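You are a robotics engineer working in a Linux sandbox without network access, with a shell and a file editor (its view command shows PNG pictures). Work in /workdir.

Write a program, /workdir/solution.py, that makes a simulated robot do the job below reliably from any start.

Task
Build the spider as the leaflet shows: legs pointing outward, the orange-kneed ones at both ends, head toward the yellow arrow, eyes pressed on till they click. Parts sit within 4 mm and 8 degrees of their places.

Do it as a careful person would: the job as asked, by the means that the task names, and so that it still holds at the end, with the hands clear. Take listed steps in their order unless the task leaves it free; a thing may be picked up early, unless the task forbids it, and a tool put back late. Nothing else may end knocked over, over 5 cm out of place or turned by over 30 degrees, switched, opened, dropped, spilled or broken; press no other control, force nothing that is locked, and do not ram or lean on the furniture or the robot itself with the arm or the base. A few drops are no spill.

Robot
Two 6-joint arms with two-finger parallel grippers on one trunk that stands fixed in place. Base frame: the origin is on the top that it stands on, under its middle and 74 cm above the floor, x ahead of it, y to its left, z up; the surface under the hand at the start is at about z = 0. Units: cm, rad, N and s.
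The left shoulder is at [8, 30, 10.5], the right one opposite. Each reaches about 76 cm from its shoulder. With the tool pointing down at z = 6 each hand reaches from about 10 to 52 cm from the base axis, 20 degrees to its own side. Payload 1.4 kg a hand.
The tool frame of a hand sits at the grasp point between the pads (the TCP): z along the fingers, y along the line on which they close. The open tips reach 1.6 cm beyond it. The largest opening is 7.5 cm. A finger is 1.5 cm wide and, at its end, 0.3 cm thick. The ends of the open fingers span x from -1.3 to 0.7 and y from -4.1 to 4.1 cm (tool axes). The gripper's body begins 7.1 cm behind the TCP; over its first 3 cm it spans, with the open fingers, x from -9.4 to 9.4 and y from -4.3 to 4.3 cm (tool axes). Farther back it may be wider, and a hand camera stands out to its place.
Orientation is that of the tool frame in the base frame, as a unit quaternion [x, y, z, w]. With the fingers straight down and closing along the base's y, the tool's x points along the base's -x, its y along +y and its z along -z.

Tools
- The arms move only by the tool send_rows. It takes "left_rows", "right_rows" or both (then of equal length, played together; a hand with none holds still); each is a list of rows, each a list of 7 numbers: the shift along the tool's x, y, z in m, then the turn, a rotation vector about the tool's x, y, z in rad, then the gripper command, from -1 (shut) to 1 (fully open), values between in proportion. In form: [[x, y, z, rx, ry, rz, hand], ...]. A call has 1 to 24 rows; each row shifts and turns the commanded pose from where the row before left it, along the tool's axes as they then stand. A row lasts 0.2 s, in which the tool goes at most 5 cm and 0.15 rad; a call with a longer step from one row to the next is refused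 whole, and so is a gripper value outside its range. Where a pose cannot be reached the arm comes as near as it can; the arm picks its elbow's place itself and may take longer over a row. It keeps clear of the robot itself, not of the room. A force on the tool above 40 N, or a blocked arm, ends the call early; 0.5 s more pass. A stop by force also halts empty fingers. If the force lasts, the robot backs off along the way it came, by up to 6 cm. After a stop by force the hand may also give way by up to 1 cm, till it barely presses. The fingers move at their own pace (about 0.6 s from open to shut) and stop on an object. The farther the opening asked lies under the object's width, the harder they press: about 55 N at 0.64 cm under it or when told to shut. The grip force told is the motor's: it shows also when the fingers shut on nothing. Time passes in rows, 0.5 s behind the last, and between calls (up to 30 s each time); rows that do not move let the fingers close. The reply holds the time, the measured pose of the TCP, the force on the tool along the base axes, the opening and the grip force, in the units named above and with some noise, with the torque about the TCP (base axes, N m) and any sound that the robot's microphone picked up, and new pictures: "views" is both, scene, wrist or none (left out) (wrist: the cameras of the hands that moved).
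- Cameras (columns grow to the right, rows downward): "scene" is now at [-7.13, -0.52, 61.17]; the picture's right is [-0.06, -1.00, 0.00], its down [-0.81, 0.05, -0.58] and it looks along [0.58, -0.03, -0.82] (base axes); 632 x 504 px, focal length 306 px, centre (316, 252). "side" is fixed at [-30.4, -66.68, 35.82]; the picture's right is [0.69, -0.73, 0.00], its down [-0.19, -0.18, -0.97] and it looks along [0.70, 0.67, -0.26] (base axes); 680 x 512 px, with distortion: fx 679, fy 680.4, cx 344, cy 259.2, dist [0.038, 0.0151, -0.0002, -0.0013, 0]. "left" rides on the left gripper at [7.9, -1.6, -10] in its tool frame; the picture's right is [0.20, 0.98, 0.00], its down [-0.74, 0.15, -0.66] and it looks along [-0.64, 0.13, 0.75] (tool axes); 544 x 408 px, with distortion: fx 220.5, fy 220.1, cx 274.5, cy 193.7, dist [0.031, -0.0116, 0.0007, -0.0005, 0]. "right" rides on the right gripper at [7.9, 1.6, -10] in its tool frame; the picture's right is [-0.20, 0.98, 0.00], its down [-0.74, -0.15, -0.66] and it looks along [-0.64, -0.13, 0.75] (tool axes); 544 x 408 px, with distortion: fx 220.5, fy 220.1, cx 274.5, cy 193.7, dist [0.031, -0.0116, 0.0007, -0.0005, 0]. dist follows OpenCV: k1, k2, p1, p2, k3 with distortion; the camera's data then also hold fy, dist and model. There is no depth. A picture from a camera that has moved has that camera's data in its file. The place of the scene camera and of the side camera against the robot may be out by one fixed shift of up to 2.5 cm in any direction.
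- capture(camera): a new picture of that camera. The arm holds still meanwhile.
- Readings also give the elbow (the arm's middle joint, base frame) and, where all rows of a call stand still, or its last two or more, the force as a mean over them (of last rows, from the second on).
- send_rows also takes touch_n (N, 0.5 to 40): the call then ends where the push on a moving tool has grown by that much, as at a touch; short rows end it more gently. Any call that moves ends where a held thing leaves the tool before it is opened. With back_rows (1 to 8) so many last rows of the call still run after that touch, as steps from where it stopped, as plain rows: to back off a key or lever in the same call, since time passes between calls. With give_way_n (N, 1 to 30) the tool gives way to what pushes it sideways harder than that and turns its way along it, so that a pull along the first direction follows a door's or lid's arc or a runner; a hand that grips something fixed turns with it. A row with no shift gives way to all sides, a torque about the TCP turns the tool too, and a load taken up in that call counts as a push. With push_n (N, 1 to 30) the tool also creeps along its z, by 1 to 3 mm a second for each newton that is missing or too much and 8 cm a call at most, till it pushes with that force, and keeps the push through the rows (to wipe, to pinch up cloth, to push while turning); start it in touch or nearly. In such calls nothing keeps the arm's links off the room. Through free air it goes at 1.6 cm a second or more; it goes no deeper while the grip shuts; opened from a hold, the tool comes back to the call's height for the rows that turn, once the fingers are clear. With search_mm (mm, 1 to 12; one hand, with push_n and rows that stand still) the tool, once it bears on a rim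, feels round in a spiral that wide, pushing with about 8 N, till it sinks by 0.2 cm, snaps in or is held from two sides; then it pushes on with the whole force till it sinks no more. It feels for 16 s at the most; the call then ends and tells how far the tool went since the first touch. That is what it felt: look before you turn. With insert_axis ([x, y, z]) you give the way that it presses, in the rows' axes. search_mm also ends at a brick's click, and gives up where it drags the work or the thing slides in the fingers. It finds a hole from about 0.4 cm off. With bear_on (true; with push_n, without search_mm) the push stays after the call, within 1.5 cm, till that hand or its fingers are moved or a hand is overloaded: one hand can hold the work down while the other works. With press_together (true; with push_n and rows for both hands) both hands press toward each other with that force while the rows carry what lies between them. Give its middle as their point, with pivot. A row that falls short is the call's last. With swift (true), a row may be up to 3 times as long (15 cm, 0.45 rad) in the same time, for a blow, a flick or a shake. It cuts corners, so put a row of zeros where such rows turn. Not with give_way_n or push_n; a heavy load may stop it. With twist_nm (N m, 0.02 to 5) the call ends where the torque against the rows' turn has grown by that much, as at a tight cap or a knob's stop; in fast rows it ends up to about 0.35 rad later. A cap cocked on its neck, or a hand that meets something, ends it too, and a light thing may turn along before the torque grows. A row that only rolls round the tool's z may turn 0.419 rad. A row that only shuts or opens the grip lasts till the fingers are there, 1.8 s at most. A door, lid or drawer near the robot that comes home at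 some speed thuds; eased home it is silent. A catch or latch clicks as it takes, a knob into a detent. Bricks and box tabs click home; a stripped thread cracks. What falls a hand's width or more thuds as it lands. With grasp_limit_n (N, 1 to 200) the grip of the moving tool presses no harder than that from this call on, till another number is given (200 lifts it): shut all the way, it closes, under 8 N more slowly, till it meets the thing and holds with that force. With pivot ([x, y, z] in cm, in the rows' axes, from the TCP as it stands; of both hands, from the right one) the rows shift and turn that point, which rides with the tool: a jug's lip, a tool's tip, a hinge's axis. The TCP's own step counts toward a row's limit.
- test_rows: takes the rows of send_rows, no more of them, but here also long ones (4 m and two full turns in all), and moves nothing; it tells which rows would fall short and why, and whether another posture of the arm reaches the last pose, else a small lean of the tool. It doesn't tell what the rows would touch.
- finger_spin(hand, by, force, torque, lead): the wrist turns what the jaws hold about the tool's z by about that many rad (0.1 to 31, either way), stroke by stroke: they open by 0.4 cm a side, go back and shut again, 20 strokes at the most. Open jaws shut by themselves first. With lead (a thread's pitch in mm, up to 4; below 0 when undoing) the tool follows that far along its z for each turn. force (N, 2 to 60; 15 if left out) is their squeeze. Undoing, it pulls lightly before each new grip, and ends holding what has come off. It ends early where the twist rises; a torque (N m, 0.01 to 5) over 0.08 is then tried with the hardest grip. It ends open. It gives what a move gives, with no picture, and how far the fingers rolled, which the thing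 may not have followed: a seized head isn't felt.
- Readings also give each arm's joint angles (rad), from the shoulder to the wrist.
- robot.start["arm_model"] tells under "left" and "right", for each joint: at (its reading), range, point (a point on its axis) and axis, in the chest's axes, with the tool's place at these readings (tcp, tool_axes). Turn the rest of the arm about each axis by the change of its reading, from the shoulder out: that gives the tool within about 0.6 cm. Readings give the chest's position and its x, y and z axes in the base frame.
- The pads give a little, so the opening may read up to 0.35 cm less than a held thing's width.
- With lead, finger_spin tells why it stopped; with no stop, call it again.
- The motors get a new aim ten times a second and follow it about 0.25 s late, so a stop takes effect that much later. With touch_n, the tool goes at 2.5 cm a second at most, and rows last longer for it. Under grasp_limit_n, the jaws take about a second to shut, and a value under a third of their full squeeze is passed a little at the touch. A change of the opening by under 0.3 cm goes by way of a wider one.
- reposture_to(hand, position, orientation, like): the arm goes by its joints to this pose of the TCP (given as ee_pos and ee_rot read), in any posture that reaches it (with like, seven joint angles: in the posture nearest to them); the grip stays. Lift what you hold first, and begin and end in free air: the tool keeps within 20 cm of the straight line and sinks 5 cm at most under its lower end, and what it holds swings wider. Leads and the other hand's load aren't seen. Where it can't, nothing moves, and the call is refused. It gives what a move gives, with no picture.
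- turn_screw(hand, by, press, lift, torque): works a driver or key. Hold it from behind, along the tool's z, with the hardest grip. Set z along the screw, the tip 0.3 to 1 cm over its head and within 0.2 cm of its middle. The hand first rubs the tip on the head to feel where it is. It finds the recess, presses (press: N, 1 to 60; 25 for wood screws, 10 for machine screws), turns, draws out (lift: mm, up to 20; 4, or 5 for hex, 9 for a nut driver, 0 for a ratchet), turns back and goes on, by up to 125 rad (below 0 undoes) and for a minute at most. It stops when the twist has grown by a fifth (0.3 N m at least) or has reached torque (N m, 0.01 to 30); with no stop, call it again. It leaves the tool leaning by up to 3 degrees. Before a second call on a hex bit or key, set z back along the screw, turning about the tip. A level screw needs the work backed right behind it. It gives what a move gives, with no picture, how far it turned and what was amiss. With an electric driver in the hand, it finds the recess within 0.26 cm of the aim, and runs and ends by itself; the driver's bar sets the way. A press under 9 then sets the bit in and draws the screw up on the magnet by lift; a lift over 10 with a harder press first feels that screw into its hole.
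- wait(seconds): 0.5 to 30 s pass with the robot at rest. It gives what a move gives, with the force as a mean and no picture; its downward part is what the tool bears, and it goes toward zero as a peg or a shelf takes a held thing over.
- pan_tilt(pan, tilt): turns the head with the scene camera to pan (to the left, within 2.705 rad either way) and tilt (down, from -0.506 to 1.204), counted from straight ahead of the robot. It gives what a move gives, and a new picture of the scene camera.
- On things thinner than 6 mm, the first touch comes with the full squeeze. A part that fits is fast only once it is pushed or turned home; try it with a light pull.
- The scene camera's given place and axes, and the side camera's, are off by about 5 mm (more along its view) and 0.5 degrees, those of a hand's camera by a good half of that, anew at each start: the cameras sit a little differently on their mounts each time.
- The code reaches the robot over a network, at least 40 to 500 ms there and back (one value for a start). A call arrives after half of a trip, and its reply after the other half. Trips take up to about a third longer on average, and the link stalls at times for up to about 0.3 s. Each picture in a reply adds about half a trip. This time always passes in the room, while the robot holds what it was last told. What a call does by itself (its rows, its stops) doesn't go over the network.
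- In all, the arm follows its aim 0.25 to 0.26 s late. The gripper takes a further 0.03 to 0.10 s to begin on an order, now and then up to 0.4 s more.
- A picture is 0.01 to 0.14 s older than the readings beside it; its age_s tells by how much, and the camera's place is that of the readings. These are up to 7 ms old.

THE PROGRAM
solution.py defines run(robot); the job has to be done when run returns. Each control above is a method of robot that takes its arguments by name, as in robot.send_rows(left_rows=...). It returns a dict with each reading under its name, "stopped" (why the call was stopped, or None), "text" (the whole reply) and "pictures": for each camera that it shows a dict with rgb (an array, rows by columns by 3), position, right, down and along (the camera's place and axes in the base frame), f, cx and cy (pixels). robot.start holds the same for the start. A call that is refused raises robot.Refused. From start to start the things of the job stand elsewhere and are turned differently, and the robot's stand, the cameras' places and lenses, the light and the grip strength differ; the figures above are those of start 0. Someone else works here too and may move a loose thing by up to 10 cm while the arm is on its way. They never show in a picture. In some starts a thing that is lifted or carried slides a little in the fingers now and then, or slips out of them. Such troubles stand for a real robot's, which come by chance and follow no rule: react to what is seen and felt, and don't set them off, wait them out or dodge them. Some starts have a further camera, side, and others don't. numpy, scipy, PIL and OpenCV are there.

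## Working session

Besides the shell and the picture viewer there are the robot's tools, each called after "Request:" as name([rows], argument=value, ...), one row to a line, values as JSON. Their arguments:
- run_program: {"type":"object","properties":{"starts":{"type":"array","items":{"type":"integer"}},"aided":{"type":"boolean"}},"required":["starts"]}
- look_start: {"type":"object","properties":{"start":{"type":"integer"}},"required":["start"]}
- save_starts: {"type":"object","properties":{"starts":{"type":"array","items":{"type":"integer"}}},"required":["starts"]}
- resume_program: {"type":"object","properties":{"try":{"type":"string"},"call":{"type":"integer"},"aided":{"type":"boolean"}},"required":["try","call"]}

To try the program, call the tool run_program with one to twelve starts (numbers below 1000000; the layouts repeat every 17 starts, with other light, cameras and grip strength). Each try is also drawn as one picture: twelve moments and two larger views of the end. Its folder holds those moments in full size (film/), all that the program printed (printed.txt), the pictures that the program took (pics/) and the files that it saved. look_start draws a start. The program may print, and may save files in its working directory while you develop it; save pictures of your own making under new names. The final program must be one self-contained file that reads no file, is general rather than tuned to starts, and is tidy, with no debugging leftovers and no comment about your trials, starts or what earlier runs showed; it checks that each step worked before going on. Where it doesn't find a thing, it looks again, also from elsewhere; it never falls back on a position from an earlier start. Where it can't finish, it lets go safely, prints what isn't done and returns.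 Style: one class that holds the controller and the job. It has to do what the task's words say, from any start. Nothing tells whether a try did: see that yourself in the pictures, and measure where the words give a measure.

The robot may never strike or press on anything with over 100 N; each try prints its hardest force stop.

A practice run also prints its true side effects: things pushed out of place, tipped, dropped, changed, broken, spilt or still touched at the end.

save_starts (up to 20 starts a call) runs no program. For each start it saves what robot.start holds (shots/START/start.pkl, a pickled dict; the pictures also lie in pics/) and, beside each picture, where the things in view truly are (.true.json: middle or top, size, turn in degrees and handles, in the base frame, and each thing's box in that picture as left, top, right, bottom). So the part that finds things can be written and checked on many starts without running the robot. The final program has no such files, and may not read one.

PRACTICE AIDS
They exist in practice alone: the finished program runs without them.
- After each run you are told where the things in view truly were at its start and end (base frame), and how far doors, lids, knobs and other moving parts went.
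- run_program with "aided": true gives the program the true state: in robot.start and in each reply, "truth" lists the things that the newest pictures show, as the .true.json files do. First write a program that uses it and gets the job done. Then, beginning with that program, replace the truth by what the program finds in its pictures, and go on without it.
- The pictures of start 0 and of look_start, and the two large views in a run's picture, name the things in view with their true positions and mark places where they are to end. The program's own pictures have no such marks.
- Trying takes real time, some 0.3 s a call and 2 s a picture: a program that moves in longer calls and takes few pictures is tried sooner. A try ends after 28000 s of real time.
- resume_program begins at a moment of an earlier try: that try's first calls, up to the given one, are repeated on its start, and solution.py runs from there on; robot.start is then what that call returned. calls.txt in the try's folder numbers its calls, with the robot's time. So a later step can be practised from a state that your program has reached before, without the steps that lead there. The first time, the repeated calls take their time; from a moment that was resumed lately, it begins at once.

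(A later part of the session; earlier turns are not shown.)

```bash
cd /workdir; cat src/d_vision.py
```

```text
    # ---------------------------------------------------------------------------- pictures

    def colours(self, view):
        """Sorts the pixels by colour, judged against the table's wood as this camera has seen it so far."""
        image = cv2.GaussianBlur(view.rgb.astype(np.float32), (0, 0), 0.7) + 4
        image[[0, -1]] = image[:, [0, -1]] = 1
        table = self.at(image, self.project(view, lattice(np.arange(5, 55, 1.5), np.arange(-60, 61, 1.5), [0])))
        r, g, b = table.T
        table = table[(g > 1.1 * b) & (g < 1.6 * b) & (np.abs(r / g - 1.05) < 0.14) & (g > 70)]
        seen = self.wood.setdefault(view.camera, [])
        if len(table) > 150:
            seen.append(np.percentile(table, 60, axis=0))
        wood = np.median(seen[-9:], axis=0) if seen else np.array([135, 128, 104])
        r, g, b = (image / wood * (1.06, 1, 0.81)).transpose(2, 0, 1)
        hue = (g - b) / np.maximum(r - b, 1e-3)
        hollow = r < 0.62 * cv2.morphologyEx(r, cv2.MORPH_CLOSE, np.ones((17, 17)))
        vivid = (np.minimum(g, b) < 0.55 * r) & (r > np.where(hue < 0.17, 0.28, 0.36)) & ~hollow
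        woody = (g > 1.11 * b) & (np.abs(r / g - 1.06) < 0.13)
        purple = (b > 1.1 * g) & (b > 0.97 * r) & (b > 0.48)
        lit = 1.0 * (woody & (g > 0.27))
        light = (cv2.blur(g * lit, (25, 25)) + 0.02) / (cv2.blur(lit, (25, 25)) + 0.02)
        dark = g < np.where(woody, np.clip(0.6 * light, 0.29, 0.4), 0.57)
        red = vivid & (hue < 0.17)
        red |= (cv2.dilate(red.astype(np.uint8), np.ones((15, 15))) > 0) & (r > 1.75 * g) & (hue < 0.17)
        tests = [red, vivid & (hue < 0.55), vivid, purple, dark, woody]
        labels = np.select(tests, [RED, ORANGE, YELLOW, PURPLE, DARK, WOOD], PALE).astype(np.uint8)
        labels[[0, -1]] = labels[:, [0, -1]] = UNSEEN
        return labels

    @staticmethod
    def distort(view, a, b):
        k1, k2, p1, p2, k3 = view.dist
        r2 = np.minimum(a * a + b * b, 3.5)
        gain = 1 + r2 * (k1 + r2 * (k2 + r2 * k3))
        return a * gain + 2 * p1 * a * b + p2 * (r2 + 2 * a * a), b * gain + p1 * (r2 + 2 * b * b) + 2 * p2 * a * b

    def project(self, view, points):
        local = (points - view.pose[:3, 3]) @ view.pose[:3, :3]
        slope = np.clip(local[..., :2] / np.maximum(local[..., 2:], 1e-3), -5, 5)
        return np.stack(self.distort(view, slope[..., 0], slope[..., 1]), -1) * view.focal + view.centre

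    def rays(self, view, pixels):
        slope = wanted = (pixels - view.centre) / view.focal
        for _ in range(3):
            slope = slope + wanted - np.stack(self.distort(view, *slope.T), -1)
        return unit(np.c_[slope, np.ones(len(slope))]) @ view.pose[:3, :3].T

    @staticmethod
    def at(image, pixels):
        """The nearest pixels' values; beyond the picture, those of its rim."""
        index = np.rint(pixels).astype(int)
        return image[np.clip(index[..., 1], 0, image.shape[0] - 1), np.clip(index[..., 0], 0, image.shape[1] - 1)]

    @staticmethod
    def between(image, pixels):
        return ndimage.map_coordinates(image, [pixels[..., 1], pixels[..., 0]], np.float32, order=1, mode="nearest")

    def covered(self, view, things, step=4):
        """The mask of the pixels in which some things show, a little widened."""
        height, width = view.labels.shape
        columns, rows = np.arange(step / 2, width, step), np.arange(step / 2, height, step)
        hit = trace(view.pose[:3, 3], self.rays(view, lattice(columns, rows)), things)[0] >= 0
        mask = cv2.dilate(hit.reshape(len(columns), -1).T.astype(np.uint8), np.ones((3, 3)))
        return cv2.resize(mask, (width, height), interpolation=cv2.INTER_NEAREST) > 0

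    def arm_things(self, arm, camera):
        """An arm as it now stands in a camera's way."""
        tool, spine = self.tool(arm), self.spine(arm, self.posture(arm))
        links = list(zip(spine, spine[1:], (4.8, 5.5, 5.5, 5.5)))[:2 if arm.name == camera else 4]
        return [(tool, HAND_SOLIDS + (CAMERA_SOLIDS if arm.name != camera else [])),
                *((tool @ shift(y=side * self.opening(arm) / 2), FINGER_SOLIDS[side]) for side in (1, -1)),
                (np.eye(4), [solid(UNSEEN, ball(a, radius, 24), ball(b, radius, 24)) for a, b, radius in links])]

    def robot_things(self, camera):
        return [thing for arm in self.arms for thing in self.arm_things(arm, camera)]

    def make_view(self, camera, picture, pose):
        view = Record(camera=camera, pose=pose, play=0.1, rgb=np.asarray(picture["rgb"]), robot=self.robot_things(camera),
                      focal=np.array([picture["f"], picture.get("fy", picture["f"])]),
                      centre=np.array([picture["cx"], picture["cy"]]), dist=picture.get("dist", np.zeros(5)))
        view.labels = self.colours(view)
        grey = cv2.GaussianBlur(view.rgb[..., 1].astype(np.float32), (0, 0), 0.7)
        view.grain = 0.8 + 3 * np.median(np.abs(np.diff(grey))[view.labels[:, 1:] != DARK])
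        view.clear = np.where(self.covered(view, view.robot), np.uint8(UNSEEN), view.labels)
        return view

    @staticmethod
    def camera_pose(picture):
        axes = np.array([picture["right"], picture["down"], picture["along"]]).T
        return frame(Rotation.from_matrix(axes).as_matrix(), picture["position"])

    def look(self, arm):
        """A picture from a hand's camera. Where it shows the web, that tells where the hand truly is."""
        picture = self.robot.capture(camera=arm.name)["pictures"][arm.name]
        read = self.joints(arm, arm.seat @ self.camera_pose(picture) @ inverse(arm.given_mount))
        arm.read = read
        view = self.make_view(arm.name, picture, self.tool(arm) @ arm.mount)
        board, threads = self.sight_web(view, rough=not self.calibrated and len(arm.sightings) < 6)
        if board is not None:
            from_board = inverse(board) @ view.pose
            if threads > 120 and not self.calibrated:
                arm.sightings.append((read, from_board))
                self.calibrate()
            view.pose, view.play = self.board @ from_board, 0.03
            arm.slack = np.nan_to_num(self.joints(arm, view.pose @ inverse(arm.mount)) - read - arm.bias)
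            view.robot = self.robot_things(arm.name)
        view.read = read  #DEV
        return view

    # ----------------------------------------------------------------------------- fitting

    def climb(self, score, poses, spread, centre=(0, 0, 0), rounds=14, keep=1, trials=400):
        """Improves poses by random steps about a point of theirs, dropping the worse ones on the way."""
        values, pivot = score(poses), frame(pos=centre)
        for size, count in zip(np.geomspace(1, 0.12, rounds), np.geomspace(len(poses), min(keep, len(poses)), rounds)):
            steps = self.random.normal(size=(len(poses), max(trials // len(poses), 6), 6)) * spread * size
            steps *= self.random.random(steps.shape) < 0.6
            tried = (poses @ pivot)[:, None] @ twist(steps) @ inverse(pivot)
            got = score(tried.reshape(-1, 4, 4)).reshape(len(poses), -1)
            better = got.max(1) > values
            poses = np.where(better[:, None, None], tried[np.arange(len(poses)), got.argmax(1)], poses)
            values = np.maximum(values, got.max(1))
            order = np.argsort(-values)[:round(count)]
            poses, values = poses[order], values[order]
        return poses, values

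    @staticmethod
    def peak(strength, guide, offsets):
        """Along each row: where the strength peaks next to the guide's greatest value, and that value."""
        rows, last = np.arange(len(guide)), len(offsets) - 2
        index = np.clip((guide * np.exp(-0.7 * (offsets / offsets[-1]) ** 2)).argmax(1), 1, last)
        value = guide[rows, index]
        for _ in range(2):
            near = strength[rows[:, None], index[:, None] + [-1, 0, 1]]
            index = np.clip(index + near.argmax(1) - 1, 1, last)
        before, top, after = (strength[rows, index + k] for k in (-1, 0, 1))
        fine = np.clip(0.5 * (before - after) / np.minimum(before - 2 * top + after, -1e-6), -1, 1)
        return offsets[index] + fine * (offsets[1] - offsets[0]), value

    def adjust(self, pose, matches, expected, doubt, scale, centre=(0, 0, 0)):
        """The pose that lays points on the lines in which they were seen, held to an expected pose by its doubt;
        and by how many pixels each picture has to slide for that, within its play."""
        pivot = frame(pos=centre)
        slopes, gaps, doubt = [], [], list(doubt)
        for own, (view, points, normals, offsets, play) in zip(np.eye(len(matches)), matches):
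            pixels = self.project(view, moved(pose, points))
            nudged = self.project(view, moved(pose @ frame(pos=np.eye(3) * 1e-3), points))
            slope = ((nudged - pixels) * normals).sum(-1).T / 1e-3
            slopes.append(np.c_[slope, np.cross(points - centre, slope), np.kron(own, normals)])
            gaps.append(offsets)
            doubt += [play, play]
        slopes, gaps, hold = np.vstack(slopes), np.concatenate(gaps), np.diag(1 / np.square(doubt))
        back = np.r_[untwist(inverse(pose @ pivot) @ expected @ pivot), np.zeros(2 * len(matches))]
        step = np.zeros(len(back))
        for width in (8 * scale, 4 * scale, 2 * scale, scale, scale):
            weighted = slopes.T / (1 + ((gaps - slopes @ step) / width) ** 2)
            step = np.linalg.solve(weighted @ slopes + hold, weighted @ gaps + hold @ back)
        return pose @ pivot @ twist(step[:6]) @ inverse(pivot), step[6:].reshape(-1, 2)

    # --------------------------------------------------------------- board and calibration

    def board_score(self, view):
        """A function that tells how well poses of the board explain a picture's colours."""
        points = lattice(np.arange(-21, 22, 1.5), np.arange(-21, 22, 1.5), [BOARD_TOP])
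        points += self.random.uniform(-0.7, 0.7, points.shape) * (1, 1, 0)
        points = points[norm(points[:, :2], axis=1) > 7]
        worth = np.zeros((len(points), 8))
        worth[:, PURPLE] = np.where(beyond_board(points) < 0, 1, -1)
        worth[:, WOOD] = np.where(beyond_board(points) < 0, -1, 0)
        body = np.r_[oval(2.9, 4.2, 4, count=16), oval(0.5, 2, 5, count=8)]
        arrow = lattice([-0.5, 0, 0.5], [-13.2, -13.7, -14.2], [BOARD_TOP])
        marks = np.zeros((len(body) + len(arrow), 8))
        marks[:, PURPLE], marks[:len(body), DARK], marks[len(body):, YELLOW] = -1, 1, 4
        points, worth = np.r_[points, body, arrow], np.r_[worth, marks]
        return lambda poses: worth[np.arange(len(points)), self.at(view.clear, self.project(view, moved(poses, points)))].sum(-1)

    def sight_web(self, view, rough):
        """The board's pose as this picture shows it, or None, and on how many points of the web that rests."""
        purple = cv2.blur((view.clear == PURPLE).astype(np.float32), (7, 7)) > 0.5
        purple &= cv2.dilate(np.isin(view.clear, (DARK, UNSEEN, YELLOW)).astype(np.uint8), np.ones((7, 7))) == 0
        if purple.sum() < 3000:
            return None, 0
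        green = np.log(view.rgb[..., 1].astype(np.float32) + 10)
        ridges = cv2.GaussianBlur(green, (0, 0), 0.8) - cv2.GaussianBlur(green, (0, 0), 2.5)
        starts, doubt = [self.board], np.repeat([0.2, 0.007], 3)
        if rough:
            outline = self.board_score(view)
            soft = cv2.GaussianBlur(np.clip(ridges, -0.02, 0.04) * purple, (0, 0), 1.3)
            poses, _ = self.climb(outline, np.tile(self.board, (12, 1, 1)), [3, 3, 1, 0.04, 0.04, 0.08], keep=6)
            starts, _ = self.climb(
                lambda tried: outline(tried) + 40 * self.at(soft, self.project(view, moved(tried, WEB_POINTS))).sum(-1),
                np.repeat(poses, 4, axis=0), [0.5, 0.5, 0.6, 0.025, 0.025, 0.025], rounds=20, keep=3)
            doubt = np.repeat([2, 0.1], 3)
        for start in starts:
            board = start
            for reach in (5, 4, 3, 2, 2):
                pixels = self.project(view, moved(board, WEB_POINTS))
                shown = self.at(purple, pixels)
                if shown.sum() < 50:
                    break
                pixels, points = pixels[shown], WEB_POINTS[shown]
                ways = unit(self.project(view, moved(board, points + 0.05 * WEB_WAYS[shown])) - pixels)
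                normals, offsets = ways[:, ::-1] * (-1, 1), np.arange(-reach, reach + 0.1, 0.5)
                across = pixels[:, None] + offsets[:, None] * normals[:, None]
                profile = np.mean([self.between(ridges, across + k * ways[:, None]) for k in range(-2, 3)], axis=0)
                gaps, height = self.peak(profile, profile, offsets)
                good = height > 0.012
                match = view, points[good], normals[good], gaps[good], 1e-3
                board, _ = self.adjust(board, [match], start, doubt, reach / 8)
            else:
                exact = good & (np.abs(gaps) < 0.7)
                if exact.mean() > 0.72:
                    return board, exact.sum()
        return None, 0

    def calibrate(self):
        """Finds the board's place and each arm's joint offsets, seat and camera mount from all sightings of the web."""
        sighted = [(arm, *map(np.array, zip(*arm.sightings))) for arm in self.arms if arm.sightings]
        usual = np.r_[np.radians([1, 1, 1, 3, 3, 3]), np.repeat([0.3, 0.006, 0.6], 3), 0.012, 0.012]

        def misfit(values, tolerance):
            self.board, errors = shift(*values[:2]) @ turn("z", values[2]), []
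            for (arm, read, from_board), own in zip(sighted, values[3:].reshape(len(sighted), -1)):
                arm.bias, arm.mount = own[:6].copy(), arm.given_mount @ twist(own[6:12])
                arm.seat = frame(pos=arm.base) @ twist([*own[12:], 0]) @ frame(pos=-arm.base)
                camera = self.forward(arm, read + arm.bias) @ arm.mount
                error = (untwist(inverse(camera) @ self.board @ from_board) / np.repeat([0.06, 0.002], 3)).ravel()
                errors += [np.sign(error) * tolerance * np.sqrt(np.log1p((error / tolerance) ** 2)), own / usual]
            return np.concatenate(errors)

        values = np.r_[self.board[:2, 3], np.degrees(untwist(self.board)[5]), np.zeros(len(usual) * len(sighted))]
        for tolerance in (100, 3):
            values = least_squares(misfit, values, max_nfev=4, x_scale="jac", args=(tolerance,)).x
        misfit(values, 3)

    def find_board(self):
        """Where the scene camera shows the board and its arrow, or None."""
        picture = self.robot.capture(camera="scene")["pictures"]["scene"]
        view = self.make_view("scene", picture, self.camera_pose(picture))
        xs, ys = np.arange(5, 65), np.arange(-75, 76)
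        purple = self.at(view.clear, self.project(view, lattice(xs, ys, [BOARD_TOP]))) == PURPLE
        share = ndimage.uniform_filter(purple.reshape(len(xs), -1).astype(float), 29, mode="constant")
        i, j = np.unravel_index(share.argmax(), share.shape)
        poses = shift(xs[i], ys[j]) @ turn("z", np.arange(0, 360, 7.5))
        score = self.board_score(view)
        board = self.climb(score, poses, [2, 2, 0.5, 0, 0, 0.08])[0][0]
        board = self.climb(score, board @ turn("z", [0, 90, 180, 270] * 3), [1, 1, 1, 0, 0, 0.04])[0][0]
        arrow = moved(board, lattice(np.arange(-2, 2.1, 0.4), np.arange(-16, -12, 0.4), [BOARD_TOP]))
        if share.max() > 0.3 and (self.at(view.labels, self.project(view, arrow)) == YELLOW).sum() > 5:
            return shift(z=-board[2, 3]) @ board
        return None

    def get_bearings(self):
        """Finds the board, turning the head and swinging the arms aside if need be, and calibrates both arms on it."""
        for pan, swing in ((0, 0), (0, 0.7), (0.6, 0.9), (-0.6, 0.9), (0.6, -0.5), (-0.6, -0.5)):
            self.readings = self.robot.pan_tilt(pan=pan, tilt=0.95)
            for arm in self.arms:
                arm.sightings = []
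                self.follow(arm, [self.rest(arm) + np.eye(6)[0] * swing * arm.side])
            self.board = self.find_board()
            if self.board is None:
                continue
            for arm in sorted(self.arms, key=lambda arm: norm(arm.base - self.board[:3, 3])):
                postures = [self.rest(arm)]
                while len(arm.sightings) < 10 and len(postures) < len(arm.sightings) + 7:
                    self.face(arm, self.board[:3, 3], 24, steep=(48, 90),
                              merit=lambda q: 2 * np.minimum(cdist(q, postures).min(1), 1.1))
                    self.look(arm)
                    postures.append(self.posture(arm))
                self.park(arm)
            self.calibrated = min(len(arm.sightings) for arm in self.arms) > 4
            if self.calibrated:
                self.fixtures = [block(UNSEEN, *box) for box in self.robot_boxes(plate=0.4)]
                return
        raise RuntimeError("the board with its yellow arrow is not to be seen")
```

```bash
cd /workdir; cat src/e_motion.py
```

```text
    # -------------------------------------------------------------------------- kinematics

    def make_arm(self, name):
        """An arm's measures. Its joints are counted as yaw, shoulder, elbow, wrist pitch, wrist yaw and roll."""
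        start, used = self.robot.start, [0, 1, 3, 4, 5, 6]
        model, chest = start["arm_model"][name], np.array(start["chest position"])
        point, axis = np.array(model["point"])[used] + chest, np.array(model["axis"])[used]
        tool = frame(Rotation.from_matrix(np.array(model["tool_axes"]).T).as_matrix(), model["tcp"] + chest)
        wrist = point[4] + axis[4] * ((point[5] - point[4]) @ axis[4])
        arm = Record(name=name, side=np.sign(point[0, 1]), base=np.r_[point[0, :2], point[1, 2]],
                     crank=norm(point[1, :2] - point[0, :2]), lengths=norm(np.diff([*point[1:4], wrist], axis=0), axis=1),
                     overhang=(tool[:3, 3] - wrist) @ tool[:3, :3], bias=np.zeros(6), slack=np.zeros(6),
                     seat=np.eye(4), sightings=[], claimed=[], part=None, grip=None, width=WIDE, synced=False)
        level = unit(np.cross([0, 0, 1], point[1] - point[0]))
        senses = [[0, 0, 1], level, level, level, np.cross(level, wrist - point[3]), tool[:3, 2]]
        travel = np.array(model["range"])[used] - np.array(model["at"])[used, None]
        limits = self.joints(arm, tool)[:, None] + np.sign((axis * senses).sum(1))[:, None] * travel
        arm.low, arm.high = limits.min(1) + 0.14, limits.max(1) - 0.14
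        arm.low[2] = max(arm.low[2], 0.3)
        arm.aim = arm.read = self.read_joints(arm)
        arm.mount = arm.given_mount = inverse(self.forward(arm, arm.aim)) @ self.camera_pose(start["pictures"][name])
        lens = arm.mount[:3, 3] + (1, 0, -1)
        arm.spheres = np.r_[HAND_SPHERES, beads((0, 0, -12), lens, 1.6, 1.6, 5)[:-1], [[*lens, 2.4]]]
        return arm

    @staticmethod
    def spine(arm, q):
        """The arm's foot, shoulder, elbow and two wrist joints."""
        slopes, zero = np.cumsum(q[..., 1:4], -1), np.zeros(q.shape[:-1] + (1,))
        out = np.cumsum(np.concatenate([zero, zero + arm.crank, arm.lengths * np.sin(slopes)], -1), -1)
        up = np.cumsum(np.concatenate([zero - 8, zero + 8, arm.lengths * np.cos(slopes)], -1), -1)
        points = arm.base + np.stack([out * np.cos(q[..., :1]), out * np.sin(q[..., :1]), up], -1)
        return points @ arm.seat[:3, :3].T + arm.seat[:3, 3]

    def forward(self, arm, q):
        angles = np.degrees(q)
        pose = (arm.seat @ turn("z", angles[..., 0]) @ turn("y", angles[..., 1:4].sum(-1))
                @ turn("x", angles[..., 4]) @ turn("z", angles[..., 5]))
        pose[..., :3, 3] = self.spine(arm, q)[..., -1, :] + pose[..., :3, :3] @ arm.overhang
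        return pose

    @staticmethod
    def joints(arm, pose):
        """The joint angles for poses of the tool; NaN where they are too far away."""
        pose = inverse(arm.seat) @ pose
        wrist = pose[..., :3, 3] - pose[..., :3, :3] @ arm.overhang - arm.base
        yaw = np.arctan2(wrist[..., 1], wrist[..., 0])
        hand = turn("z", -np.degrees(yaw)) @ pose
        pitch = (np.arctan2(hand[..., 0, 2], hand[..., 2, 2]) + 0.5) % (2 * np.pi) - 0.5
        upper, fore, last = arm.lengths
        out = norm(wrist[..., :2], axis=-1) - arm.crank - last * np.sin(pitch)
        up = wrist[..., 2] - last * np.cos(pitch)
        bend = (out ** 2 + up ** 2 - upper ** 2 - fore ** 2) / (2 * upper * fore)
        elbow = np.arccos(np.where(np.abs(bend) <= 1, bend, np.nan))
        shoulder = np.arctan2(out, up) - np.arctan2(fore * np.sin(elbow), upper + fore * bend)
        return np.stack([yaw, shoulder, elbow, pitch - shoulder - elbow, -np.arcsin(np.clip(hand[..., 1, 2], -1, 1)),
                         np.arctan2(hand[..., 1, 0], hand[..., 1, 1])], -1)

    @staticmethod
    def leeway(arm, q):
        """How far the joints are from their limits; below zero where a posture can't be taken."""
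        return np.nan_to_num(np.minimum(q - arm.low, arm.high - q).min(-1), nan=-1)

    def read_joints(self, arm):
        rot = Rotation.from_quat(self.readings[arm.name + "_ee_rot"]).as_matrix()
        return self.joints(arm, arm.seat @ frame(rot, self.readings[arm.name + "_ee_pos"]))

    def posture(self, arm):
        return arm.read + arm.bias + arm.slack

    def tool(self, arm):
        return self.forward(arm, self.posture(arm))

    def opening(self, arm):
        return self.readings[arm.name + "_opening"]

    def other(self, arm):
        return self.arms[arm is self.arms[0]]

    # --------------------------------------------------------------------------- free room

    @staticmethod
    def finger_spheres(width):
        finger = FINGER_SPHERES + (0, width / 2, 0, 0)
        return np.r_[finger, finger * (1, -1, 1, 1)]

    def link_spheres(self, arm, q):
        """Spheres round the links, from the foot to the wrist."""
        places = np.array([0, 0.5, 1, 1.2, 1.4, 1.6, 1.8, 2, 2.2, 2.4, 2.6, 2.8, 3, 3.5, 4])
        radii = np.array([4.6, 4.6, 5, 4, 4, 4, 4.5, 6.5, 6, 5, 4.5, 4.5, 4.8, 5, 4.8])
        centres = np.maximum(1 - np.abs(places[:, None] - np.arange(5)), 0) @ self.spine(arm, q)
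        return np.concatenate([centres, np.broadcast_to(radii[:, None], centres.shape[:-1] + (1,))], -1)

    @staticmethod
    def load_spheres(arm):
        return moved(arm.grip, arm.part.shape.spheres) if arm.part else np.zeros((0, 4))

    def arm_spheres(self, arm, q):
        hand = np.r_[self.finger_spheres(self.opening(arm)), arm.spheres, self.load_spheres(arm)]
        return np.r_[self.link_spheres(arm, q), moved(self.forward(arm, q), hand)]

    def part_spheres(self, without=None):
        lying = [moved(part.pose, part.shape.spheres) for part in self.parts
                 if part is not without and all(arm.part is not part for arm in self.arms)]
        return np.vstack(lying + [np.zeros((0, 4))])

    def robot_boxes(self, plate=2.1):
        """The camera's mast and the arms' foot plates, as poses and half sizes."""
        return [(shift(x=-3), (6.5, 3.5, 80)), (np.eye(4), (5, 5, 2))] + [
            (arm.seat @ shift(*arm.base[:2]), (3.8, 10.3, plate)) for arm in self.arms]

    def boxes(self):
        """All that stands fixed, as poses and half sizes."""
        board = [(15, 11.5, BOARD_TOP), (10.5, 16, BOARD_TOP), (13.2, 14.2, BOARD_TOP), (3.1, 2.8, 5.2), (2.3, 4.3, 5.2)]
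        return ([(self.board, half) for half in board] + self.robot_boxes()
                + [(self.board @ socket @ shift(z=-1.1), (1.1, 1.1, 1.1)) for socket in (ABDOMEN_SOCKET, HEAD_SOCKET)]
                + [(stand @ pose, half) for side, stand in self.stands.items() for pose, half in STAND_BOXES[side]])

    @staticmethod
    def gap(spheres, others):
        """For each set of spheres, the least gap to some other spheres, up to FAR."""
        flat = spheres.reshape(-1, 4)
        gaps = np.full(len(flat), FAR)
        for start in range(0, len(others), 32):
            group = others[start:start + 32]
            low, high = (group[:, :3] - group[:, 3:]).min(0), (group[:, :3] + group[:, 3:]).max(0)
            near = np.maximum(low - flat[:, :3], flat[:, :3] - high).max(1) - flat[:, 3] < FAR
            apart = (cdist(flat[near, :3], group[:, :3]) - group[:, 3]).min(1) - flat[near, 3]
            gaps[near] = np.minimum(gaps[near], apart)
        return gaps.reshape(spheres.shape[:-1]).min(-1, initial=FAR)

    def fixed_gap(self, spheres):
        """For each set of spheres, the least gap to the table and to all that stands on it but the parts."""
        flat = spheres.reshape(-1, 4)
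        x, y, z, radius = flat.T
        aside = np.abs(y - self.board[1, 3])
        leaflet = max(self.board[0, 3] + 16.5, 52) + 0.25 * np.minimum(z, 30) + np.clip(aside - 28, 0, 3) - x
        gaps = np.minimum(z, leaflet)
        gaps = np.minimum(gaps, np.max([62 - aside, z - 35, 44 - x], axis=0))
        cells = np.clip(np.rint(flat[:, :3] - MAP_CORNER).astype(int), 0, MAP_SIZE - 1)
        gaps = np.minimum(gaps, np.hypot(np.maximum(self.clutter[tuple(cells.T)], 0), np.maximum(z - MAP_SIZE[2], 0)))
        low = np.flatnonzero((z - radius < 5.2 + FAR) | (x - radius < 4 + FAR))
        for pose, half in self.boxes():
            beyond = np.abs((flat[low, :3] - pose[:3, 3]) @ pose[:3, :3]) - half
            gaps[low] = np.minimum(gaps[low], norm(np.maximum(beyond, 0), axis=1) + np.minimum(beyond.max(1), 0))
        return (gaps - radius).reshape(spheres.shape[:-1]).min(-1, initial=FAR)

    @staticmethod
    def finger_gap(tools, width, spheres, tips):
        """For each pose of the tool, the least gap between its fingers and some spheres, counted so many times at the tips."""
        x, y, z, radius = np.moveaxis(moved(inverse(tools), spheres), -1, 0)
        low, high, thick = (np.interp(-z, -FINGER[:, 0], column) for column in FINGER.T[1:])
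        past_rim = np.max([x - high, np.clip(0.8 + 0.07 * z, 0.45, 0.7) * (low - x), z - FINGER[0, 0], FINGER[-1, 0] - z], axis=0)
        past_face = np.maximum(width / 2 - np.abs(y), 0.93 * (np.abs(y) - width / 2 - thick))
        gaps = np.hypot(np.maximum(past_rim, 0), np.maximum(past_face, 0)) - radius
        return (gaps * np.where(z > 0.3, tips, 1)).min(-1, initial=FAR)

    def room(self, arm, q, obstacles, width=None):
        """For each posture, the least gap round the arm, its hand and its load. For a grasp with the fingers at
        some width there is no load, and the fingertips may come three times as close."""
        width, load, tips = (self.opening(arm), self.load_spheres(arm), 1) if width is None else (width, np.zeros((0, 4)), 3)
        tools, links = self.forward(arm, q), self.link_spheres(arm, q)
        fingers = self.finger_spheres(width)
        ends, roots = (moved(tools, fingers[(fingers[:, 2] > 0.3) == end]) for end in (True, False))
        body = moved(tools, np.r_[arm.spheres, load])
        hand = np.concatenate([body, roots, ends], 1)
        own = norm(hand[:, :, None, :3] - links[:, None, :6, :3], axis=-1) - hand[:, :, 3:] - links[:, None, :6, 3]
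        body = np.concatenate([body, links[:, 4:]], 1)
        off_axis = (links[:, -1, :2] - arm.base[:2])[:, None] @ np.stack([np.cos(q[:, :1]), np.sin(q[:, :1])], 1) - 7
        return np.min([own.min((1, 2)) + 0.25, off_axis.ravel(), self.gap(body, obstacles),
                       self.finger_gap(tools, width, obstacles, tips), self.fixed_gap(np.concatenate([body, roots], 1)), tips * self.fixed_gap(ends)], axis=0)

    def obstacles(self, arm, without=None):
        other = self.other(arm)
        taken = [self.arm_spheres(other, q) + (0, 0, 0, 3) for q in (self.posture(other), *other.claimed)]
        return np.vstack([self.part_spheres(without), *taken])

    def sweep(self, arm, a, b):
        """Roughly how far the hand's outermost points go between two postures."""
        return norm((b - a) * (40, 40, 35, 25, 20, 15), axis=-1)

    def find_path(self, arm, goal):
        """Postures that lead clear of everything to a goal: two random trees, grown till they meet."""
        start, obstacles = self.posture(arm), self.obstacles(arm)
        ends = np.array([start, goal])
        end_room = self.room(arm, ends, obstacles)

        def advance(a, b):
            steps = np.linspace(a, b, int(self.sweep(arm, a, b) / 1.5) + 2)
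            away = self.sweep(arm, steps[:, None], ends)
            needed = np.minimum((end_room - 0.15 + 0.08 * away).min(1), 1.5)
            for first in range(0, len(steps), 16):
                blocked = self.room(arm, steps[first:first + 16], obstacles) < needed[first:first + 16]
                if blocked.any():
                    return steps[max(first + blocked.argmax() - 2, 0)], False
            return b, True

        if advance(start, goal)[1]:
            return [goal]
        trees = [[[start]], [[goal]]]
        for attempt in range(300):
            around = (self.rest(arm), ends[attempt % 2], ends.mean(0))[attempt // 2 % 3]
            target = np.clip(around + self.random.normal(size=6) * self.random.uniform(0.1, 0.7), arm.low, arm.high)
            for tree in (trees[attempt % 2], trees[1 - attempt % 2]):
                branch = min(tree, key=lambda way: self.sweep(arm, way[-1], target))
                target, arrived = advance(branch[-1], target)
                tree.append(branch + [target])
            if arrived:
                ahead, path = trees[0][-1][1:] + trees[1][-1][-2::-1], [start]
                while ahead:
                    skip = next((k for k in range(len(ahead) - 1, 0, -1) if advance(path[-1], ahead[k])[1]), 0)
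                    path.append(ahead[skip])
                    ahead = ahead[skip + 1:]
                return path[1:]
        raise RuntimeError(f"no free way for the {arm.name} arm")

    # ------------------------------------------------------------------------------ moving

    def send(self, arm, aims, **options):
        """Plays one row for each posture that the motors are to aim at. Raises where the robot stops short."""
        for first in range(0, len(aims), 24):
            chunk = np.array([arm.aim, *aims[first:first + 24]])
            poses = self.forward(arm, chunk)
            steps = untwist(inverse(poses[:-1]) @ poses[1:]) * np.repeat([0.01, 1], 3)
            rows = np.c_[steps, np.full(len(steps), 2 * arm.width / WIDE - 1)].tolist()
            self.readings = self.robot.send_rows(**{arm.name + "_rows": rows}, **options)
            arm.aim, arm.read = chunk[-1], self.read_joints(arm)
            text = self.readings["text"]
            self.clicks += "click" in text or "snap" in text
            if self.readings["stopped"] or "out of reach" in text or "would meet" in text:
                arm.aim, arm.synced = arm.read, False
                raise RuntimeError(f"the {arm.name} arm stopped: {self.readings['stopped'] or 'out of reach'}")

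    def follow(self, arm, path, pace=3.5, rest=1):
        """Goes through postures at so many cm a row, starting and ending softly."""
        corners = np.array([arm.aim, *(np.array(path) - arm.bias - arm.slack)])
        fine = np.vstack([np.linspace(a, b, 30, endpoint=False) for a, b in zip(corners, corners[1:])] + [corners[-1]])
        poses = self.forward(arm, fine)
        steps = untwist(inverse(poses[:-1]) @ poses[1:])
        cost = np.max([norm(steps[:, :3], axis=1) / pace, norm(steps[:, 3:], axis=1) / min(0.135, pace / 12),
                       np.abs(np.diff(fine, axis=0)).max(1) / 0.2], axis=0)
        clock = np.r_[0, np.cumsum(cost + 1e-9)]
        speeds = np.r_[0.4, np.ones(int(clock[-1])), 0.55, 0.2]
        ticks = np.r_[np.cumsum(speeds) / speeds.sum(), np.ones(rest)] * clock[-1]
        self.send(arm, np.stack([np.interp(ticks, clock, joint) for joint in fine.T], -1))

    def travel(self, arm, goal):
        arm.slack = np.zeros(6)
        self.follow(arm, self.find_path(arm, goal), pace=3 if arm.part else 4)
        if not arm.synced and self.room(arm, goal[None], self.obstacles(arm))[0] > 1:
            self.sync(arm)

    def sync(self, arm):
        """Sets the motors' aim outright, since rows only ever shift it."""
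        pose = inverse(arm.seat) @ self.forward(arm, arm.aim)
        self.readings = self.robot.reposture_to(
            hand=arm.name, position=pose[:3, 3].tolist(), like=list(self.readings[arm.name + "_joint angles"]),
            orientation=Rotation.from_matrix(pose[:3, :3]).as_quat().tolist())
        arm.read, arm.synced = self.read_joints(arm), True

    def aimed(self, arm):
        return self.forward(arm, arm.aim + arm.bias + arm.slack)

    def line(self, arm, pose, count):
        """So many postures that take the tool straight to a pose."""
        start = self.aimed(arm)
        path = self.joints(arm, start @ twist(np.linspace(0, 1, count + 1)[1:, None] * untwist(inverse(start) @ pose)))
        if self.leeway(arm, path).min() < -0.1:
            raise RuntimeError(f"the {arm.name} arm can't go straight there")
        return path

    def slide(self, arm, pose, pace=1.0, rest=1):
        self.follow(arm, self.line(arm, pose, 6), pace, rest)

    def ease(self, arm, pose, calm=12, rocking=1.0):
        """Goes slowly straight to a pose. The joints rock on the way, and ever less for so many rows at its
        end, so that friction doesn't keep them off their aim."""
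        way = untwist(inverse(self.aimed(arm)) @ pose)
        path = self.line(arm, pose, int(norm(way[:3]) / 0.5 + norm(way[3:]) / 0.05) + 2)
        swings = rocking * np.r_[np.ones(len(path)), np.linspace(1, 0, calm)]
        swings[::2] *= -1
        self.send(arm, np.r_[path, np.tile(path[-1], (calm, 1))] - arm.bias - arm.slack + np.outer(swings, ROCKING))

    def nudge(self, arm, error=np.zeros(3)):
        """Shifts the aim by most of what the tool is off, and lets the joints settle."""
        self.ease(arm, frame(pos=0.7 * error) @ self.aimed(arm))

    def rub(self, arm, radii):
        """Aims the tool in level circles, so that a part which bears on the mouth of its socket slips in."""
        around = 1.19 * np.arange(len(radii)) + self.random.uniform(0, 2 * np.pi)
        poses = shift(radii * np.cos(around), radii * np.sin(around)) @ self.aimed(arm)
        self.send(arm, self.joints(arm, poses) - arm.bias - arm.slack)

    def set_fingers(self, arm, width, **options):
        arm.width = float(np.clip(width, 0, WIDE))
        self.send(arm, [arm.aim] * 2, **options)

    @staticmethod
    def rest(arm):
        """A folded posture with the hand high above the table."""
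        return np.radians([0, -25, 88, 80, 0, 0])

    def park(self, arm):
        if self.sweep(arm, self.posture(arm), self.rest(arm)) > 4:
            self.travel(arm, self.rest(arm))

    def raise_arms(self):
        """Takes both hands straight up from where they start, then folds the arms."""
        for arm in self.arms:
            self.slide(arm, shift(z=3) @ self.tool(arm) @ turn("y", -8), pace=2, rest=0)
            self.slide(arm, shift(x=-3, z=9) @ self.tool(arm) @ turn("y", -25), pace=3, rest=0)
            arm.width = AJAR
            self.follow(arm, [self.rest(arm)])
            self.sync(arm)

    def face(self, arm, target, distance, earlier=(), steep=(30, 70), part=None, merit=lambda q: 0):
        """Aims a hand's camera at a point from about that far and that steeply, past all that is in the way,
        and from another side than some earlier pictures."""
        toward = unit(self.random.normal(size=(12000, 3)) + (0, 0, -0.9))
        stretch, spin, down, aside = self.random.uniform((0, 0, 15, -30), (1, 360, 27, 30), (len(toward), 4)).T
        lenses = target - distance * (0.9 + 1.3 * stretch[:, None] ** 2) * toward
        cameras = frame(pointing(toward), lenses) @ turn("z", spin) @ turn("x", -down) @ turn("y", aside)
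        q = self.joints(arm, cameras @ inverse(arm.mount))
        usable = self.leeway(arm, q) > 0.05
        q, cameras, lenses, toward, stretch = (column[usable] for column in (q, cameras, lenses, toward, stretch))
        slope = np.degrees(np.arcsin(-toward[:, 2]))
        cost = self.sweep(arm, q, self.posture(arm)) / 100 + 3 * stretch ** 2 + np.abs(slope - np.clip(slope, *steep)) / 5
        for view in earlier:
            cost += 3 * np.exp(-(angle(toward, target - view.pose[:3, 3]) / 45) ** 2)
        links = self.link_spheres(arm, q)[:, :8]
        along = np.clip(((target - links[..., :3]) * toward[:, None]).sum(-1), 0, distance)[..., None]
        cost += 5 * (norm(target - along * toward[:, None] - links[..., :3], axis=-1) < links[..., 3] + 1).any(1)
        if part:
            things = self.surroundings(part) + self.arm_things(self.other(arm), arm.name)
            spheres = moved(part.pose, part.shape.spheres)
            for points in (spheres[:12, :3], target + 0.7 * directions(5)):
                cost += 6 * np.mean([trace(point, unit(lenses - point), things)[0] >= 0 for point in points], axis=0)
            x, y, z, radius = np.moveaxis(moved(inverse(cameras), spheres), -1, 0)
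            cost += 6 * ((np.abs(x) + radius > 1.15 * z) | (radius - y > 0.85 * z)).mean(1)
        self.take_posture(arm, q[np.argsort(cost - merit(q))])

    def look_over(self, arm, cells, earlier):
        """The picture that adds most to what some earlier ones show of some points above the table."""
        q = self.random.uniform(arm.low + 0.05, arm.high - 0.05, (20000, 6))
        cameras = self.forward(arm, q) @ arm.mount
        upper_half = (cameras @ turn("x", 22))[:, 2, 2]
        usable = (upper_half < -0.72) & (cameras[:, 2, 3] > 22) & (np.abs(q[:, 0]) < 1.5) & (q[:, 1:4].sum(1) > 1.5)
        q, cameras = q[usable], cameras[usable]
        sights = cells - cameras[:, None, :3, 3]
        x, y, z = np.moveaxis(sights @ cameras[:, :3, :3], -1, 0)
        gain = ((np.abs(x) < 1.1 * z) & (-0.8 * z < y) & (y < -0.15 * z)) / (1 + (norm(sights, axis=-1) / 38) ** 4)
        gain *= np.clip(-unit(sights)[..., 2] - 0.35, 0, 0.4)
        for view in earlier:
            shown = self.at(view.clear, self.project(view, cells)) != UNSEEN
            sharp = shown / (1 + (norm(cells - view.pose[:3, 3], axis=1) / 42) ** 4)
            gain *= 1 - sharp * (0.45 + 0.5 * np.exp(-(angle(sights, cells - view.pose[:3, 3]) / 30) ** 2))
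        self.take_posture(arm, q[np.argsort(-gain.sum(1) / (200 + self.sweep(arm, q, self.posture(arm))))])
        return self.look(arm)

    def take_posture(self, arm, postures):
        """Goes to the first of some postures that has room."""
        obstacles = self.obstacles(arm)
        for batch in np.array_split(postures, len(postures) // 40 + 1):
            free = batch[self.room(arm, batch, obstacles) > 1.8]
            if len(free):
                return self.travel(arm, free[0])
        raise RuntimeError(f"the {arm.name} hand finds no place to look from")
```

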